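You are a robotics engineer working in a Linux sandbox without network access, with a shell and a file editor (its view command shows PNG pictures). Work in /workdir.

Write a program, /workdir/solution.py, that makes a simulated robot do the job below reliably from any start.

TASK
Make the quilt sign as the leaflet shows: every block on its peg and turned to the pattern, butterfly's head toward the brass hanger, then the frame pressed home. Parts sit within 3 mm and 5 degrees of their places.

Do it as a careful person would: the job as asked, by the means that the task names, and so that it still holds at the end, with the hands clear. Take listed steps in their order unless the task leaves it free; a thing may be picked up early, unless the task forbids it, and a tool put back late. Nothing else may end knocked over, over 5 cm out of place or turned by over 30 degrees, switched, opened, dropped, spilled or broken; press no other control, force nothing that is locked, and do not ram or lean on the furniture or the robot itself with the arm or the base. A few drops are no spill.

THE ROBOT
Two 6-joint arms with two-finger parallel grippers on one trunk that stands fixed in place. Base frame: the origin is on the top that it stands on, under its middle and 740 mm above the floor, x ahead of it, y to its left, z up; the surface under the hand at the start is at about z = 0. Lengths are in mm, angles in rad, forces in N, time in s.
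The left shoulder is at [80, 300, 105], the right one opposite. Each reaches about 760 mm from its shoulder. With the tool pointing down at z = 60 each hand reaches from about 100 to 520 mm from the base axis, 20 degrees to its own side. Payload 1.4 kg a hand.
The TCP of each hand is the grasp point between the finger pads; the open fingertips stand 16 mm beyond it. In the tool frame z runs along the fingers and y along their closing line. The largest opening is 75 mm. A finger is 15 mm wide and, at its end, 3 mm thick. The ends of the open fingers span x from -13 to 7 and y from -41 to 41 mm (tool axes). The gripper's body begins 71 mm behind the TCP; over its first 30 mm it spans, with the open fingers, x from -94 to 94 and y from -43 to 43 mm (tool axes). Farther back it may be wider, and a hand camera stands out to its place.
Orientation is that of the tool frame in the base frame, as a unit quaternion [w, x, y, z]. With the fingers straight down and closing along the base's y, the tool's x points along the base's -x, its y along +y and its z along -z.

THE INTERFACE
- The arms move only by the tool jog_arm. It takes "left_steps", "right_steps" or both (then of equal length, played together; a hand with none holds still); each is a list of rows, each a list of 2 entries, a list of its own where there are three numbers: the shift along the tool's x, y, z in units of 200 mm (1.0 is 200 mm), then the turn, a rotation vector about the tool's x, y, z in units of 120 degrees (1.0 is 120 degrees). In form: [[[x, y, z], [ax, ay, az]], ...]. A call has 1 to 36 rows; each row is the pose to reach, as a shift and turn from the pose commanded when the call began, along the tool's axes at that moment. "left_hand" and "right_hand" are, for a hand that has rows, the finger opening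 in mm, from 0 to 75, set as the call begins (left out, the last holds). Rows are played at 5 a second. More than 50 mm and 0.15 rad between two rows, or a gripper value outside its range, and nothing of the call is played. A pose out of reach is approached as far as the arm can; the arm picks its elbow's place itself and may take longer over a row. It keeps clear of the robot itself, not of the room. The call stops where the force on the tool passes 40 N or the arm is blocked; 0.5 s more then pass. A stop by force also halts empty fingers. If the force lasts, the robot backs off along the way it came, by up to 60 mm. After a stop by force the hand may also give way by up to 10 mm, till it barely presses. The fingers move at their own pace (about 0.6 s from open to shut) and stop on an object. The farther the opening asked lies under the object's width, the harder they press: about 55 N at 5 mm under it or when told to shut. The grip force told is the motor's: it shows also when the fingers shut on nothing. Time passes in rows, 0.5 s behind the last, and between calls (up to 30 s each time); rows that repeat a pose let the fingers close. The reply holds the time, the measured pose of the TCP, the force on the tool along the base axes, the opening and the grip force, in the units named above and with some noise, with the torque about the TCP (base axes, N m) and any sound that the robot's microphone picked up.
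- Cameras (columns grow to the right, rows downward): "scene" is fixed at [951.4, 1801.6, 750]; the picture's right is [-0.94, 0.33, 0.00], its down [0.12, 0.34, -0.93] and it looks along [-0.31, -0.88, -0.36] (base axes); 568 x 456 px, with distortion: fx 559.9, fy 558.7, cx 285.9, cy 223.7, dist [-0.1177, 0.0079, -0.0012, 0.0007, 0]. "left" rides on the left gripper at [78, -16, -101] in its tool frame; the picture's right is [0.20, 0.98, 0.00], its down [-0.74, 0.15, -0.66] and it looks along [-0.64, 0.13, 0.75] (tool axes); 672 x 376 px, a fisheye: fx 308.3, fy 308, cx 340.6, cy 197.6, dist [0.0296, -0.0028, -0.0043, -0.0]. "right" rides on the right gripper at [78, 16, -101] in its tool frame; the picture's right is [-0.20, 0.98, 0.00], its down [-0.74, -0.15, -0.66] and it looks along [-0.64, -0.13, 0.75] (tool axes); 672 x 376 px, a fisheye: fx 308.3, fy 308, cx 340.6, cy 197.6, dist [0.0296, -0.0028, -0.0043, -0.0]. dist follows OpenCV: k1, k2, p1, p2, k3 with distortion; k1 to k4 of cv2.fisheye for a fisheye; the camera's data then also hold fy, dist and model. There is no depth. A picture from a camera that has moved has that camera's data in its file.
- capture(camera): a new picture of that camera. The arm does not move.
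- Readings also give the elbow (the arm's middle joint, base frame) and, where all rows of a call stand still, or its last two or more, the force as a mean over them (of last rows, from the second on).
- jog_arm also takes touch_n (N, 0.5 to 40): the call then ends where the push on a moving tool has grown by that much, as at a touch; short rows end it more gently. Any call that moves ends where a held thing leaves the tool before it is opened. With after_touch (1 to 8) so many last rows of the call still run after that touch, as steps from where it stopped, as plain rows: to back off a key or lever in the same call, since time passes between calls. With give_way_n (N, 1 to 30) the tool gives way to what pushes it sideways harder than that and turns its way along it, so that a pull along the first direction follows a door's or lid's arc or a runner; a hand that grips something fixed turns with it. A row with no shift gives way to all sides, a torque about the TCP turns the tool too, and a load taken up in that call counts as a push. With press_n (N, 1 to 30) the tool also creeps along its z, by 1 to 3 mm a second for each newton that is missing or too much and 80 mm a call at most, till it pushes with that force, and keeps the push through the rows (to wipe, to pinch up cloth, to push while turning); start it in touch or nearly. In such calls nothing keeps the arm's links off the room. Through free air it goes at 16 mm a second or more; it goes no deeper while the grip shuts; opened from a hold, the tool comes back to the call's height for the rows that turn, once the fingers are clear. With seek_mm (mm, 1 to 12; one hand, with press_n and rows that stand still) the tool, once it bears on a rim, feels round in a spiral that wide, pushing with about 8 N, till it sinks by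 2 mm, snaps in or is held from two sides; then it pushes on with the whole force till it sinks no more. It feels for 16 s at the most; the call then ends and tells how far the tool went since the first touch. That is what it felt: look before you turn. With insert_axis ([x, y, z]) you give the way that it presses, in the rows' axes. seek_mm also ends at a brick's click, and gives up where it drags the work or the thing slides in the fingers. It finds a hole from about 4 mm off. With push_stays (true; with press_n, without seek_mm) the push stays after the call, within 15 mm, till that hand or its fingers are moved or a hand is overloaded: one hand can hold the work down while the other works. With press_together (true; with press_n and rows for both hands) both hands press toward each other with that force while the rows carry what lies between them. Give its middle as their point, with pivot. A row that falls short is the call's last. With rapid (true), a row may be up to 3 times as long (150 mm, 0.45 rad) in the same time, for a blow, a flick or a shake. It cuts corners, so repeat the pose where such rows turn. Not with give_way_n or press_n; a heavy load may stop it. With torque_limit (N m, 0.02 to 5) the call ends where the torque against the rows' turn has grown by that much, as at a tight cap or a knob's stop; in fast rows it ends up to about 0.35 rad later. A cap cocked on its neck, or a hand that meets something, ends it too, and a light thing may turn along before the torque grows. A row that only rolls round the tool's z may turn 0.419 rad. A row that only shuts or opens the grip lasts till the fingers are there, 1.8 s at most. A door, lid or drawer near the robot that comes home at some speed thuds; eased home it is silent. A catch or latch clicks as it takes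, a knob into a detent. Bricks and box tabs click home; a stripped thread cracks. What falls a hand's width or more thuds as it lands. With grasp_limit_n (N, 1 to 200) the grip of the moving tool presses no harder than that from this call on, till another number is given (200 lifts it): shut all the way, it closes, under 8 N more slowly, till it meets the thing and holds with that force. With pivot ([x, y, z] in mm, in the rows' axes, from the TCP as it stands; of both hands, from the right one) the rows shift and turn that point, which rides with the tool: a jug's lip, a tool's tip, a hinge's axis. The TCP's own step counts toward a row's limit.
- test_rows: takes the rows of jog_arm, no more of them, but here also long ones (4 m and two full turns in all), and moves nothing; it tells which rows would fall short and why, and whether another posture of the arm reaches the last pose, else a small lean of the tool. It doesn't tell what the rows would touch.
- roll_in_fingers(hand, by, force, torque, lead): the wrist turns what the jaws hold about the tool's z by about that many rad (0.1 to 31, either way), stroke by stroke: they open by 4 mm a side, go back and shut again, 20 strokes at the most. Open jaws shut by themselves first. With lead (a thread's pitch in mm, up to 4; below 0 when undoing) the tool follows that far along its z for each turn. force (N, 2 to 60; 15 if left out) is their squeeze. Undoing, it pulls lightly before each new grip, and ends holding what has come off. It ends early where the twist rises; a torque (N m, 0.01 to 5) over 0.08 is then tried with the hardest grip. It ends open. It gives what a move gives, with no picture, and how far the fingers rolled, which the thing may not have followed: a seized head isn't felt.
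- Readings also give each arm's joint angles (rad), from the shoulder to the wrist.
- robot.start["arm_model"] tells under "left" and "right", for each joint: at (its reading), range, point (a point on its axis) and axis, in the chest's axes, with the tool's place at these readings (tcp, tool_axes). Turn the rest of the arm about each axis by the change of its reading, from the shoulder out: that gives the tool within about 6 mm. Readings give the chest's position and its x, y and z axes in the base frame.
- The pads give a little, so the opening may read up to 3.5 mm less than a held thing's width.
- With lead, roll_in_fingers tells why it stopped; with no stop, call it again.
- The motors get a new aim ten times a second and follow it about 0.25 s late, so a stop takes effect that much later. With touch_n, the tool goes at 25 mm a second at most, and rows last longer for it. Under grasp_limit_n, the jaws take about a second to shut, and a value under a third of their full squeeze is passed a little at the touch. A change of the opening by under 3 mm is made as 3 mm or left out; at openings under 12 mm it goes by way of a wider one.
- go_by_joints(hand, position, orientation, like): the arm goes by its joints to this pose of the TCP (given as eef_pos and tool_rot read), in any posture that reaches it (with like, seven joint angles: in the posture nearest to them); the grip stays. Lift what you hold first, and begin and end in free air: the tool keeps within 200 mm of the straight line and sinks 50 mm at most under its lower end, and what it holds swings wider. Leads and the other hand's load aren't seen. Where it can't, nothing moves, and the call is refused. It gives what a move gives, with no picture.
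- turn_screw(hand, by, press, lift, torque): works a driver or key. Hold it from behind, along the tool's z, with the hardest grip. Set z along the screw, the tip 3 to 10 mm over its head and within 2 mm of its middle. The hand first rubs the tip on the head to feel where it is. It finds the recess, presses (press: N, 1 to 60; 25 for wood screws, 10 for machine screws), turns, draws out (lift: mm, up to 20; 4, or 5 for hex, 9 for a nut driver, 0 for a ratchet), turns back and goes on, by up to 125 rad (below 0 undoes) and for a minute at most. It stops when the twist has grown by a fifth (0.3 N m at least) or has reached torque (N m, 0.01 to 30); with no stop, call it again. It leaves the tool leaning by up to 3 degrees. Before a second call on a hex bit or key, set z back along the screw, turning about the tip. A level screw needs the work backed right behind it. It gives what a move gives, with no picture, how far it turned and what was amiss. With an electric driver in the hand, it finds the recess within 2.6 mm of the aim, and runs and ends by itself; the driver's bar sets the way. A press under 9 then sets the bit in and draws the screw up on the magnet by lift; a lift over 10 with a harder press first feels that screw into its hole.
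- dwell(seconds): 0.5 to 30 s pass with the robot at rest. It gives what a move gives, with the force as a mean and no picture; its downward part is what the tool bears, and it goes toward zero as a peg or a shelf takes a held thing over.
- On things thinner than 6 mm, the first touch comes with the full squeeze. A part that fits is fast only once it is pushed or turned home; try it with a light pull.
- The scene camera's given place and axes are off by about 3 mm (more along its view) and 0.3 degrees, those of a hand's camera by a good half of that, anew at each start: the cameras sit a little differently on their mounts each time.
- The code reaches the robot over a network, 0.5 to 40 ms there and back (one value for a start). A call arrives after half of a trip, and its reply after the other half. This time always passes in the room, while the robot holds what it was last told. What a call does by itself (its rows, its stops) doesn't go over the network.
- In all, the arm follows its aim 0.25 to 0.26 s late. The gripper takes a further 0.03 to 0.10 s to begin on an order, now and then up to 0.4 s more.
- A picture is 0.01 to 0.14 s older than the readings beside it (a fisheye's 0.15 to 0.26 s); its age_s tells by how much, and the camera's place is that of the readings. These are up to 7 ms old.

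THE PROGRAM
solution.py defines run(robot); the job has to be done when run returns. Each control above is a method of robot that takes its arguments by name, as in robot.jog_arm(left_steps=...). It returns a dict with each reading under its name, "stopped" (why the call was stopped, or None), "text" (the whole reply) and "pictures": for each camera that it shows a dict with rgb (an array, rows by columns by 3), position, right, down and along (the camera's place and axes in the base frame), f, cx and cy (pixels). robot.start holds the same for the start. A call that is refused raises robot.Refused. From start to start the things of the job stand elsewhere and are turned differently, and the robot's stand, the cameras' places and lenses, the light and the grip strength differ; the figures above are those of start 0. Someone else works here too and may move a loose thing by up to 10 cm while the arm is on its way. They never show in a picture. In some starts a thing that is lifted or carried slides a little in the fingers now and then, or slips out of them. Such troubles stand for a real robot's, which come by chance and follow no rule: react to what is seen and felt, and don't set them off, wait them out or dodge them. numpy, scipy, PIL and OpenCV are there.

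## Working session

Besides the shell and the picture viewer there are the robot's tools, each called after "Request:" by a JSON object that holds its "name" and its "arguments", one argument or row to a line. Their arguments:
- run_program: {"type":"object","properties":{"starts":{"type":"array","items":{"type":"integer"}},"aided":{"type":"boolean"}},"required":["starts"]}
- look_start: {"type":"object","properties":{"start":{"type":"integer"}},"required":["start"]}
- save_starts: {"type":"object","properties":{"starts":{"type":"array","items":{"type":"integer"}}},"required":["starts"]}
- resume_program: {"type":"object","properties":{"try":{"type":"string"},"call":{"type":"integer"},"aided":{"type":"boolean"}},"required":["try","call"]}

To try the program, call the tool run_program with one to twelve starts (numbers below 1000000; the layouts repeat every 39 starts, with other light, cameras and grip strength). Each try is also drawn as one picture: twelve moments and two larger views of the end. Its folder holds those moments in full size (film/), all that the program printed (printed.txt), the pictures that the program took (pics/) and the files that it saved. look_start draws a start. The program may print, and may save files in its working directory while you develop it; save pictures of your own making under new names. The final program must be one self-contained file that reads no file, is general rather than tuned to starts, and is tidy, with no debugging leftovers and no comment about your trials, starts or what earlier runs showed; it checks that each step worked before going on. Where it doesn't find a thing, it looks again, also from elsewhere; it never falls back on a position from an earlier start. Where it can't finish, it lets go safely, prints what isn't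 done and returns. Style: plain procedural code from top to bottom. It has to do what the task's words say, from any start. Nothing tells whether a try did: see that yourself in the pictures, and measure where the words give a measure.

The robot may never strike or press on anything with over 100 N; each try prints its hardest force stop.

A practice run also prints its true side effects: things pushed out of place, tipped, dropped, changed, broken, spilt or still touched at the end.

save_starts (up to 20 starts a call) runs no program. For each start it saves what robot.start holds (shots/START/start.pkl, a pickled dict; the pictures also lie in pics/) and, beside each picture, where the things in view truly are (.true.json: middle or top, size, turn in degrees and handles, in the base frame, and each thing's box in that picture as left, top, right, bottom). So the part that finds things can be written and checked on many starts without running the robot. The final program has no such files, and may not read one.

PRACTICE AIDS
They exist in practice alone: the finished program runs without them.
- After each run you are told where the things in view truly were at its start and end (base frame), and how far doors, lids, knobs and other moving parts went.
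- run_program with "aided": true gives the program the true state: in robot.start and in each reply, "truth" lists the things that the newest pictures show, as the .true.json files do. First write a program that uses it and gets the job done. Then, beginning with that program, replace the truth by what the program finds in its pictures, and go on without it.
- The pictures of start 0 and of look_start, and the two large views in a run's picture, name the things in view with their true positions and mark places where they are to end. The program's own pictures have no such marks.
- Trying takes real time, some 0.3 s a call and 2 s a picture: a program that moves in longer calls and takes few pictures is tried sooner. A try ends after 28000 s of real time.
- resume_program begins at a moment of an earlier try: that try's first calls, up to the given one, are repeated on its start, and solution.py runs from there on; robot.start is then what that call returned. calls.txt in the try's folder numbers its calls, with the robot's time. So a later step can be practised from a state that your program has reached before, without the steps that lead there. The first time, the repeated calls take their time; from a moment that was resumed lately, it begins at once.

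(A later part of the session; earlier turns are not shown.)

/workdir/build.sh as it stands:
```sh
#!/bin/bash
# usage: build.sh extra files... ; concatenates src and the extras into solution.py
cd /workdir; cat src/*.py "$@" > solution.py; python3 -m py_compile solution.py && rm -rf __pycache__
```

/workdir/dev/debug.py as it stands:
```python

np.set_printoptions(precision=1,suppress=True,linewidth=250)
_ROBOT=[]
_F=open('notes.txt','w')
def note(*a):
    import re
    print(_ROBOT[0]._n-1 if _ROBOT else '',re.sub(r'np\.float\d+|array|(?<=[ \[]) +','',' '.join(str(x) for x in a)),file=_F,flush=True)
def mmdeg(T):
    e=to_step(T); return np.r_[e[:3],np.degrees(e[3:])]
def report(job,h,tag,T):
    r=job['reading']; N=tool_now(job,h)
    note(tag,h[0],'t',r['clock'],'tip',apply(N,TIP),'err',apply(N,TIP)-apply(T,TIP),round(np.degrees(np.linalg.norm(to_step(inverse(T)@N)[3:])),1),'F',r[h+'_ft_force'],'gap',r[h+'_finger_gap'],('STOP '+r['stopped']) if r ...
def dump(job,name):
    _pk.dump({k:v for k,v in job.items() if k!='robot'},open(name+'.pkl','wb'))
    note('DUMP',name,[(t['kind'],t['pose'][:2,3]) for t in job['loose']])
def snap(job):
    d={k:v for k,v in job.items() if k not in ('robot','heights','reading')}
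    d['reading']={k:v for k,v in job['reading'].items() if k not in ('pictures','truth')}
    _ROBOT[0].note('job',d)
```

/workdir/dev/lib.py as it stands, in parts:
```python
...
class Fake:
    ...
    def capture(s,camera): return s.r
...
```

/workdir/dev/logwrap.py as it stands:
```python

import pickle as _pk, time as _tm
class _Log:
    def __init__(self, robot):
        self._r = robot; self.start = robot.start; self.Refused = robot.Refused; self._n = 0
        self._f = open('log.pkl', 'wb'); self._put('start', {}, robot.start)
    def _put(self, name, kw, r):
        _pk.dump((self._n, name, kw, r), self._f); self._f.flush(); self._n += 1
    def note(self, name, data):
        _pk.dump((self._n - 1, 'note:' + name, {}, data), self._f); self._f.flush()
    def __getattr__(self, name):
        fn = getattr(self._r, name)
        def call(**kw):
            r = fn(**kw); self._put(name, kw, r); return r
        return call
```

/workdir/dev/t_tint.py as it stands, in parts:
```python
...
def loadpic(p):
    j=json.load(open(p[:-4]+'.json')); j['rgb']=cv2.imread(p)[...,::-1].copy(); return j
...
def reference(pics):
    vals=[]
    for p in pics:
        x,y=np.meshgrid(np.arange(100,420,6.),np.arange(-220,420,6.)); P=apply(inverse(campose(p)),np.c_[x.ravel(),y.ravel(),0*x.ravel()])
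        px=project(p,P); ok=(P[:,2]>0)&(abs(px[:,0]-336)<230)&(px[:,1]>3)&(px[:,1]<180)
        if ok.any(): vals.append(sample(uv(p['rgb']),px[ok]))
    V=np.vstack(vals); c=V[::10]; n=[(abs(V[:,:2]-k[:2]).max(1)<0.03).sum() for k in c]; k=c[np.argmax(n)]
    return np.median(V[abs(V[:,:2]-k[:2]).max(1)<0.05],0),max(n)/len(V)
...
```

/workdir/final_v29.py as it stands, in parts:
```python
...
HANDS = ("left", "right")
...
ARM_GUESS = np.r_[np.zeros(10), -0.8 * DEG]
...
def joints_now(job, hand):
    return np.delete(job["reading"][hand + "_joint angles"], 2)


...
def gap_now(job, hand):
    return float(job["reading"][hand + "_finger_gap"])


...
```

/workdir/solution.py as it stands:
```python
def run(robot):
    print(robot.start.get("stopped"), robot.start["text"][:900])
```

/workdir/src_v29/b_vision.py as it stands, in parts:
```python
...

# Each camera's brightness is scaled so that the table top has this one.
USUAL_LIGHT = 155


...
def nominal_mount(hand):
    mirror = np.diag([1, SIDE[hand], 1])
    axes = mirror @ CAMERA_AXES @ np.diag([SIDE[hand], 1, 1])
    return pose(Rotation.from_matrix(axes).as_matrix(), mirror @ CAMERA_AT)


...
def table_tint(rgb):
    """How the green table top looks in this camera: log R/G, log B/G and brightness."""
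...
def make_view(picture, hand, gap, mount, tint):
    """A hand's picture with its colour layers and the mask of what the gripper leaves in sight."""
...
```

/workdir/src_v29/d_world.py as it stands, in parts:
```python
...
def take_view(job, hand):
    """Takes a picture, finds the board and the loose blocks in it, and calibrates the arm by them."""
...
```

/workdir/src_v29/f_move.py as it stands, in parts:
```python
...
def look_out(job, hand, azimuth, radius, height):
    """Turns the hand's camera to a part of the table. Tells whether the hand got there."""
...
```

```bash
cd /workdir/dev && cat > t_tint2.py <<'EOF'
from t_tint import *
def new_tint(pictures):
    soft = np.vstack([cv2.GaussianBlur(picture["rgb"].astype(np.float32), (0, 0), 2) for picture in pictures]) + 8
    u, v = np.log(soft[..., 0] / soft[..., 1]), np.log(soft[..., 2] / soft[..., 1])
    tint = np.array([-0.04, -0.24, USUAL_LIGHT])
    for width in (0.2, 0.1):
        near = (abs(u - tint[0]) < width) & (abs(v - tint[1]) < width) & (soft[..., 1] > 65)
        tint = np.array([np.median(values[near]) for values in (u, v, soft[..., 1])]) if near.any() else tint
    return tint
def cast(p,g): return dict(p,rgb=np.clip(p['rgb']*np.array(g),0,255).astype(np.uint8))
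rows=[];worst=[]
for d in sorted(glob.glob('/workdir/runs/0[23]?_start*')):
    for h in HANDS:
        fs=sorted(glob.glob(f'{d}/pics/*_{h}.png'))
        if len(fs)<5 or not fs[0].endswith(f'000_{h}.png'): continue
        ps=[loadpic(f) for f in fs[3:5]]
        t=table_tint(loadpic(fs[0])['rgb']); n=new_tint(ps); r,share=reference([loadpic(f) for f in fs[1:5]])
        rows.append(np.r_[n[:2]-t[:2],n[2]/t[2],n[:2]-r[:2],n[2]/r[2],n,share])
        if abs(n-r)[:2].max()>0.03 and r[0]<0.15: print(os.path.basename(d),h,t,n,r)
        for du,dv in ((.1,-.1),(-.1,.1),(.1,.1),(-.1,-.1)):
            k=150/n[2]*0.8; g=k*np.exp([-0.04+du-n[0],0,-0.24+dv*1.3-n[1]])
            m=new_tint([cast(p,g) for p in ps]); worst.append(m[:2]-[-0.04+du,-0.24+dv*1.3])
R=np.array(rows); print(len(R)); print(R.min(0),R.max(0),np.median(R,0),R.std(0),sep='\n'); print('under strong casts',abs(np.array(worst)).max(0))
EOF
python3 t_tint2.py; grep -n 'take_view\|table_tint\|tint' ../src/*.py
```

```text
164
[ -0.02  -0.17   0.83  -0.24  -0.02   0.84  -0.15  -0.36 109.94   0.33]
[  0.01   0.04   1.22   0.     0.13   1.01   0.05  -0.15 227.79   0.92]
[ -0.     0.     1.02  -0.    -0.01   0.96  -0.04  -0.24 160.59   0.64]
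[ 0.    0.02  0.08  0.04  0.02  0.03  0.04  0.03 20.76  0.18]
under strong casts [0.01 0.02]
../src/b_vision.py:46:def table_tint(rgb):
../src/b_vision.py:56:def make_view(picture, hand, gap, mount, tint):
../src/b_vision.py:61:    u = np.log(soft[..., 0] / soft[..., 1]) - tint[0]
../src/b_vision.py:62:    v = np.log(soft[..., 2] / soft[..., 1]) - tint[1]
../src/b_vision.py:63:    light = soft.max(2) * USUAL_LIGHT / tint[2]
../src/d_world.py:45:def take_view(job, hand):
../src/d_world.py:49:    view = make_view(picture, hand, gap_now(job, hand), job["mount"][hand], job["tint"][hand])
../src/d_world.py:283:    view = take_view(job, hand)
../src/f_move.py:135:            views.append(take_view(job, hand))
../src/z_run.py:5:    """The program's knowledge at the start: the cameras' tints and places on the hands, and nothing of the table."""
../src/z_run.py:6:    job = {"robot": robot, "reading": robot.start, "command": {}, "tint": {}, "mount": {}, "bias": {},
../src/z_run.py:13:        job["tint"][hand] = table_tint(picture["rgb"])
../src/z_run.py:14:        view = make_view(picture, hand, gap, nominal_mount(hand), job["tint"][hand])
```

Request:
{"name": "resume_program", "arguments": {
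  "try": "035_start30466",
  "call": 252
}}

```text
start 30466: the program ran to its end; ended at 501 s after 0 calls; force stops 0; side effects: qs red h is still touched; picture: runs/038_start30466/film.png
truly, at the start (base frame, mm): blue quilt block middle [492.0, 293.0, 10.0], turned 136.0 degrees; red quilt block middle [565.0, 235.0, 10.0], turned 17.0 degrees; green quilt block middle [434.0, 588.0, 10.0], turned 4.0 degrees; red quilt block middle [255.0, -53.0, 10.0], turned -149.0 degrees; butterfly block middle [252.0, 354.0, 10.0], turned -30.0 degrees; red quilt block middle [287.0, 51.0, 10.0], turned 98.0 degrees; green quilt block middle [335.0, -175.0, 10.0], turned 6.0 degrees; red quilt block middle [676.0, 316.0, 10.0], turned -179.0 degrees; blue quilt block middle [505.0, 526.0, 10.0], turned 107.0 degrees; quilt sign frame middle [481.0, -43.0, 17.0], turned 146.0 degrees; red enamel paint can middle [375.0, -276.0, 37.0], turned -136.0 degrees; blue enamel paint can middle [293.0, -329.0, 37.0], turned -148.0 degrees; green enamel paint can middle [244.0, -414.0, 37.0], turned -119.0 degrees; clay pot middle [368.0, -622.0, 55.0], turned 45.0 degrees; daisy spinner leaflet middle [814.0, -248.0, 133.0], turned 45.0 degrees
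truly, at the end (base frame, mm): blue quilt block middle [426.0, 209.0, 27.0], turned -45.0 degrees; red quilt block middle [322.0, 174.0, 27.0], turned -44.0 degrees; green quilt block middle [358.0, 139.0, 27.0], turned -135.0 degrees; red quilt block middle [392.0, 244.0, 27.0], turned 135.0 degrees; butterfly block middle [357.0, 209.0, 27.0], turned -135.0 degrees; red quilt block middle [392.0, 174.0, 27.0], turned 45.0 degrees; green quilt block middle [357.0, 278.0, 27.0], turned 45.0 degrees; red quilt block middle [479.0, 376.0, 10.0], turned -180.0 degrees; blue quilt block middle [505.0, 526.0, 10.0], turned 107.0 degrees; quilt sign frame middle [481.0, -43.0, 17.0], turned 146.0 degrees; green enamel paint can middle [244.0, -414.0, 37.0], turned -119.0 degrees; blue enamel paint can middle [293.0, -329.0, 37.0], turned -148.0 degrees; quilt sign board middle [368.0, 198.0, 14.0], turned -135.0 degrees; red enamel paint can middle [375.0, -276.0, 37.0], turned -136.0 degrees; clay pot middle [368.0, -622.0, 55.0], turned 45.0 degrees; quilt sign leaflet middle [853.0, 202.0, 133.0], turned -134.0 degrees
None clock: 501.2
left_eef_pos: [474.8, 376.8, 27.9]
left_tool_rot: [0.008, 0.008, 1.0, 0.009]
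left_ft_force: [5.0, 1.7, -0.3]
left_mean force: [-0.57, 0.06, 0.49]
left_wrist_torque: [-0.04, 0.07, -0.01]
left_finger_gap: 46.9
left_finger_force: 51.8
left_joint angles: [-0.159, 0.798, 0.0, 1.093, 1.232, 1.585, -0.175]
left_elbow: [265.8, 333.1, 289.1]
right_eef_pos: [232.1, -401.0, 156.6]
right_tool_rot: [0.014, 0.244, 0.97, 0.0]
right_ft_force: [-0.5, 0.3, -0.6]
right_mean force: [-0.74, 0.29, -0.28]
right_wrist_torque: [0.04, -0.03, 0.01]
right_finger_gap: 75.0
right_finger_force: 0.0
right_joint angles: [-0.529, -0.129, 0.0, 1.815, 1.426, 1.562, -0.035]
right_elbow: [48.0, -292.9, 367.0]
left joints allow a turn about the tool's z of: [1.92, -2.269]
chest position: [-0.2, -0.1, 105.1]
chest axes: [[1.0, 0.0, 0.0], [0.0, 1.0, 0.0], [0.0, 0.0, 1.0]]
```

```bash
cd /workdir && sed -n 40,75p src/d_world.py; sed -n 126,142p src/f_move.py; sed -n 1,22p src/z_run.py; sed -n 278,290p src/d_world.py; grep -n 'USUAL_LIGHT' src/*.py
```

```text
def board_seen(job, view):
    """The board's pose as this view shows it, else as it is known."""
    return board_pose(job["calibration"]) if view["board"] is None else camera_of(job, view) @ view["board"]


def take_view(job, hand):
    """Takes a picture, finds the board and the loose blocks in it, and calibrates the arm by them."""
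    picture = job["robot"].capture(camera=hand)["pictures"][hand]
    snap(job)  #D
    view = make_view(picture, hand, gap_now(job, hand), job["mount"][hand], job["tint"][hand])
    view.update(hand=hand, joints=joints_now(job, hand), board=None, hiding=[])
    terms = ARM_TERMS[hand]
    job["doubt"][terms, terms] += np.diag(0.04 * ARM_DOUBT) ** 2
    if job["held"]:
        if not job["held"]["toppled"]:
            measure_grip(job, view)
        view["hiding"] = thing_boxes(job["held"]["kind"], held_pose(job))
    if not job["board_found"]:
        locate_board(job, view)
    measure_board(job, view)
    view["fits"] = []
    for fit in find_blocks(view, camera_of(job, view)):
        in_hand = job["held"] and np.linalg.norm((fit["pose"] - held_pose(job))[:3, 3]) < 30
        from_board = inverse(board_seen(job, view)) @ camera_of(job, view) @ fit["pose"]
        on_board = job["board_found"] and abs(from_board[:2, 3]).max() < BOARD_HALF + 12
        on_table = not (in_hand or on_board) and table_around(view, fit["pose"]) > 0.3
        if on_table and calibrate(job, hand, view["joints"], fit):
            view["fits"].append(fit)
    return view


def same_turn(fit, guess):
    """The fit of a square thing, renamed by quarter turns so that it is turned like the guess."""
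    if fit:
        k = round(yaw_of(inverse(fit["pose"]) @ guess) / QUARTER)
        fit.update(pose=fit["pose"] @ flat(0, 0, 0, k * QUARTER), info=turned(fit["info"], turn(2, k * QUARTER)))
        yield look(job, HANDS[h])


def survey(job):
    """Sweeps both cameras over the table, and only then reads the views, with the arms calibrated by all of them."""
    views = []
    for hand in HANDS:
        for azimuth in (30, -5, -40, -75):
            look_out(job, hand, azimuth, 210, 155)
            views.append(take_view(job, hand))
    for view in views:
        measure_board(job, view)
    for view in views:
        note_things(job, view)


def search(job, found):

# ---------------------------------------------------------------- the job

def begin(robot):
    """The program's knowledge at the start: the cameras' tints and places on the hands, and nothing of the table."""
    job = {"robot": robot, "reading": robot.start, "command": {}, "tint": {}, "mount": {}, "bias": {},
           "calibration": np.r_[ARM_GUESS, ARM_GUESS, 0, 0, 0],
           "doubt": np.diag(np.r_[ARM_DOUBT, ARM_DOUBT, 100, 100, 1] ** 2),
           "heights": np.full(MAP_SHAPE, UNSEEN), "loose": [], "placed": {}, "failed": [], "knocks": 0,
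           "board_found": False, "frame_on": False, "snapped": False, "held": None, "missing": None, "working": None}
    for hand in HANDS:
        picture, gap = robot.start["pictures"][hand], gap_now(job, hand)
        job["tint"][hand] = table_tint(picture["rgb"])
        view = make_view(picture, hand, gap, nominal_mount(hand), job["tint"][hand])
        job["mount"][hand] = measure_mount(view, hand, gap)[0]
    for hand in HANDS:
        go_to_joints(job, hand, raised(job, hand, tool_now(job, hand), 45))
    return job


def make_sign(job):
    """Works through the leaflet's steps in their order, up to the first that can't be done."""
            passed = mask[v.clip(0, mask.shape[0] - 1), u.clip(0, mask.shape[1] - 1)] > 0.5
            job["heights"][cells] = np.where(passed, level, job["heights"][cells])


def look(job, hand):
    view = take_view(job, hand)
    note_things(job, view)
    return view


def draw_boxes(boxes, margin):
    heights = np.zeros(MAP_SHAPE, np.float32)
    for T, half in sorted(boxes, key=lambda b: b[0][2, 3] + b[1][2]):
src/b_vision.py:5:USUAL_LIGHT = 155
src/b_vision.py:52:        return np.array([-0.03, -0.24, USUAL_LIGHT])
src/b_vision.py:63:    light = soft.max(2) * USUAL_LIGHT / tint[2]
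```

```bash
cd /workdir && python3 - <<'EOF'
def sub(p,a,b):
    s=open(p).read(); assert s.count(a)==1,(p,a); open(p,'w').write(s.replace(a,b))
s=open('src/b_vision.py').read()
i=s.index('def table_tint'); j=s.index('def make_view')
s=s[:i]+'''def table_tint(pictures):
    """How the green table top looks in a camera, from pictures that show mostly table."""
    soft = np.vstack([cv2.GaussianBlur(picture["rgb"].astype(np.float32), (0, 0), 2) for picture in pictures]) + 8
    u, v = np.log(soft[..., 0] / soft[..., 1]), np.log(soft[..., 2] / soft[..., 1])
    tint = USUAL_TINT
    for width in (0.2, 0.1):
        near = (abs(u - tint[0]) < width) & (abs(v - tint[1]) < width) & (soft[..., 1] > 65)
        if near.any():
            tint = np.array([np.median(values[near]) for values in (u, v, soft[..., 1])])
    return tint


'''+s[j:]
open('src/b_vision.py','w').write(s)
sub('src/b_vision.py','''# Each camera's brightness is scaled so that the table top has this one.
USUAL_LIGHT = 155
''','''# The table top's log R/G, log B/G and brightness in a neutral camera.
USUAL_TINT = np.array([-0.04, -0.24, 158.0])
''')
sub('src/b_vision.py','soft.max(2) * USUAL_LIGHT / tint[2]','soft.max(2) * USUAL_TINT[2] / tint[2]')
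sub('src/d_world.py','''def take_view(job, hand):
    """Takes a picture, finds the board and the loose blocks in it, and calibrates the arm by them."""
    picture = job["robot"].capture(camera=hand)["pictures"][hand]
    snap(job)  #D
    view = make_view(picture, hand, gap_now(job, hand), job["mount"][hand], job["tint"][hand])
    view.update(hand=hand, joints=joints_now(job, hand), board=None, hiding=[])
''','''def take_picture(job, hand):
    picture = job["robot"].capture(camera=hand)["pictures"][hand]
    snap(job)  #D
    return dict(picture, joints=joints_now(job, hand), gap=gap_now(job, hand))


def read_picture(job, hand, picture):
    """Finds the board and the loose blocks in a picture, and calibrates the arm by them."""
    view = make_view(picture, hand, picture["gap"], job["mount"][hand], job["tint"][hand])
    view.update(hand=hand, joints=picture["joints"], board=None, hiding=[])
''')
sub('src/d_world.py','    view = take_view(job, hand)\n','    view = read_picture(job, hand, take_picture(job, hand))\n')
sub('src/f_move.py','''        for azimuth in (30, -5, -40, -75):
            look_out(job, hand, azimuth, 210, 155)
            views.append(take_view(job, hand))
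''','''        pictures = []
        for azimuth in (30, -5, -40, -75):
            look_out(job, hand, azimuth, 210, 155)
            pictures.append(take_picture(job, hand))
        job["tint"][hand] = table_tint(pictures[2:])
        views += [read_picture(job, hand, picture) for picture in pictures]
''')
sub('src/z_run.py','''the cameras' tints and places on the hands''','''the cameras' places on the hands''')
sub('src/z_run.py','''        picture, gap = robot.start["pictures"][hand], gap_now(job, hand)
        job["tint"][hand] = table_tint(picture["rgb"])
        view = make_view(picture, hand, gap, nominal_mount(hand), job["tint"][hand])
''','''        picture, gap = robot.start["pictures"][hand], gap_now(job, hand)
        view = make_view(picture, hand, gap, nominal_mount(hand), USUAL_TINT)
''')
sub('src/z_run.py','''"command": {}, "tint": {}, "mount": {}, "bias": {},
''','''"command": {}, "mount": {}, "bias": {},
           "tint": dict.fromkeys(HANDS, USUAL_TINT),
''')
sub('src/z_run.py','''           "tint": dict.fromkeys(HANDS, USUAL_TINT),
           "calibration": np.r_[ARM_GUESS, ARM_GUESS, 0, 0, 0],
''','''           "tint": dict.fromkeys(HANDS, USUAL_TINT), "calibration": np.r_[ARM_GUESS, ARM_GUESS, 0, 0, 0],
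''')
EOF
sed -i 's/v=take_view(job,job\[.hand.\])/v=read_picture(job,job["hand"],take_picture(job,job["hand"]))/' dev/replay.py
./final.sh; diff final_v29.py solution.py | head -120; awk 'length>120' solution.py
```

```text
117,118c117,118
< # Each camera's brightness is scaled so that the table top has this one.
< USUAL_LIGHT = 155
---
> # The table top's log R/G, log B/G and brightness in a neutral camera.
> USUAL_TINT = np.array([-0.04, -0.24, 158.0])
159,161c159,161
< def table_tint(rgb):
<     """How the green table top looks in this camera: log R/G, log B/G and brightness."""
<     soft = cv2.GaussianBlur(rgb.astype(np.float32), (0, 0), 2) + 8
---
> def table_tint(pictures):
>     """How the green table top looks in a camera, from pictures that show mostly table."""
>     soft = np.vstack([cv2.GaussianBlur(picture["rgb"].astype(np.float32), (0, 0), 2) for picture in pictures]) + 8
163,166c163,168
<     near = (u > -0.18) & (u < 0.07) & (v > -0.38) & (v < -0.12) & (soft[..., 1] > 65)
<     if not near.any():
<         return np.array([-0.03, -0.24, USUAL_LIGHT])
<     return np.array([np.median(values[near]) for values in (u, v, soft[..., 1])])
---
>     tint = USUAL_TINT
>     for width in (0.2, 0.1):
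>         near = (abs(u - tint[0]) < width) & (abs(v - tint[1]) < width) & (soft[..., 1] > 65)
>         if near.any():
>             tint = np.array([np.median(values[near]) for values in (u, v, soft[..., 1])])
>     return tint
176c178
<     light = soft.max(2) * USUAL_LIGHT / tint[2]
---
>     light = soft.max(2) * USUAL_TINT[2] / tint[2]
900,901c902
< def take_view(job, hand):
<     """Takes a picture, finds the board and the loose blocks in it, and calibrates the arm by them."""
---
> def take_picture(job, hand):
903,904c904,910
<     view = make_view(picture, hand, gap_now(job, hand), job["mount"][hand], job["tint"][hand])
<     view.update(hand=hand, joints=joints_now(job, hand), board=None, hiding=[])
---
>     return dict(picture, joints=joints_now(job, hand), gap=gap_now(job, hand))
> 
> 
> def read_picture(job, hand, picture):
>     """Finds the board and the loose blocks in a picture, and calibrates the arm by them."""
>     view = make_view(picture, hand, picture["gap"], job["mount"][hand], job["tint"][hand])
>     view.update(hand=hand, joints=picture["joints"], board=None, hiding=[])
1132c1138
<     view = take_view(job, hand)
---
>     view = read_picture(job, hand, take_picture(job, hand))
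1476a1483
>         pictures = []
1479c1486,1488
<             views.append(take_view(job, hand))
---
>             pictures.append(take_picture(job, hand))
>         job["tint"][hand] = table_tint(pictures[2:])
>         views += [read_picture(job, hand, picture) for picture in pictures]
1932,1934c1941,1943
<     """The program's knowledge at the start: the cameras' tints and places on the hands, and nothing of the table."""
<     job = {"robot": robot, "reading": robot.start, "command": {}, "tint": {}, "mount": {}, "bias": {},
<            "calibration": np.r_[ARM_GUESS, ARM_GUESS, 0, 0, 0],
---
>     """The program's knowledge at the start: the cameras' places on the hands, and nothing of the table."""
>     job = {"robot": robot, "reading": robot.start, "command": {}, "mount": {}, "bias": {},
>            "tint": dict.fromkeys(HANDS, USUAL_TINT), "calibration": np.r_[ARM_GUESS, ARM_GUESS, 0, 0, 0],
1940,1941c1949
<         job["tint"][hand] = table_tint(picture["rgb"])
<         view = make_view(picture, hand, gap, nominal_mount(hand), job["tint"][hand])
---
>         view = make_view(picture, hand, gap, nominal_mount(hand), USUAL_TINT)
```

```bash
cd /workdir && ./build.sh dev/logwrap.py dev/debug.py && cat dev/dig.py; df -h /workdir | tail -1
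```

```text
import sys,re,glob
for d in sys.argv[1:]:
  for dd in sorted(glob.glob('/workdir/runs/'+d+'*')):
    print('==',dd.split('/')[-1]); line=''; last=None
    for l in open(dd+'/notes.txt'):
        w=l.split(); n=w[0]; tag=w[1]
        if tag=='SLOT': print(line); line=f"{n} {''.join(w[2:])}"
        elif tag=='PLAN':
            m=re.match(r'\d+ PLAN (\w+) (\w+) (\w+) (\S+) \[(.*?)\] \[(.*?)\] (\S+) (\w+)',l)
            line+=f" |{n} {m[1][:2]} {m[2][0]}{float(m[7]):.0f}{'' if m[3]=='True' else '>'}{'~' if m[8]=='True' else ''} c{float(m[4]):.0f} {','.join(str(round(float(x))) for x in m[5].split())}: "
        elif tag=='pregrasp': line+='p'
        elif tag=='grip': line+='' if ' True ' in l else f' GRIP?{n} '
        elif tag=='above': line+='a'
        elif tag=='lowered': line+='L'+str(round(float(re.findall(r'\[(.*?)\]',l)[0].split()[2])))
        elif tag=='check': line+='k'
        elif tag=='fingers': line+=' f'+str(round(float(re.search(r'gap (\S+)',l)[1])))+' '
        elif tag=='frame': line+=' fr'+w[2]
        elif tag=='MISSING': line+=f" M{n}{'-' if l.strip().endswith('[]') else '+'}"
        elif tag=='SEARCH': line+='s'
        elif tag.isupper() and tag!='DUMP': line+=f' {tag}@{n}'
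        if 'STOP' in l: line+=f' STOP{n}'
        if 'heard' in l: line+=' '+re.search(r'heard: ([^\']*)',l)[1][:12]+f'@{n}'
        if 'out of reach' in l: line+=f' SHORT{n}'
    print(line)
/dev/vda        252G   13G   69G  16% /
```

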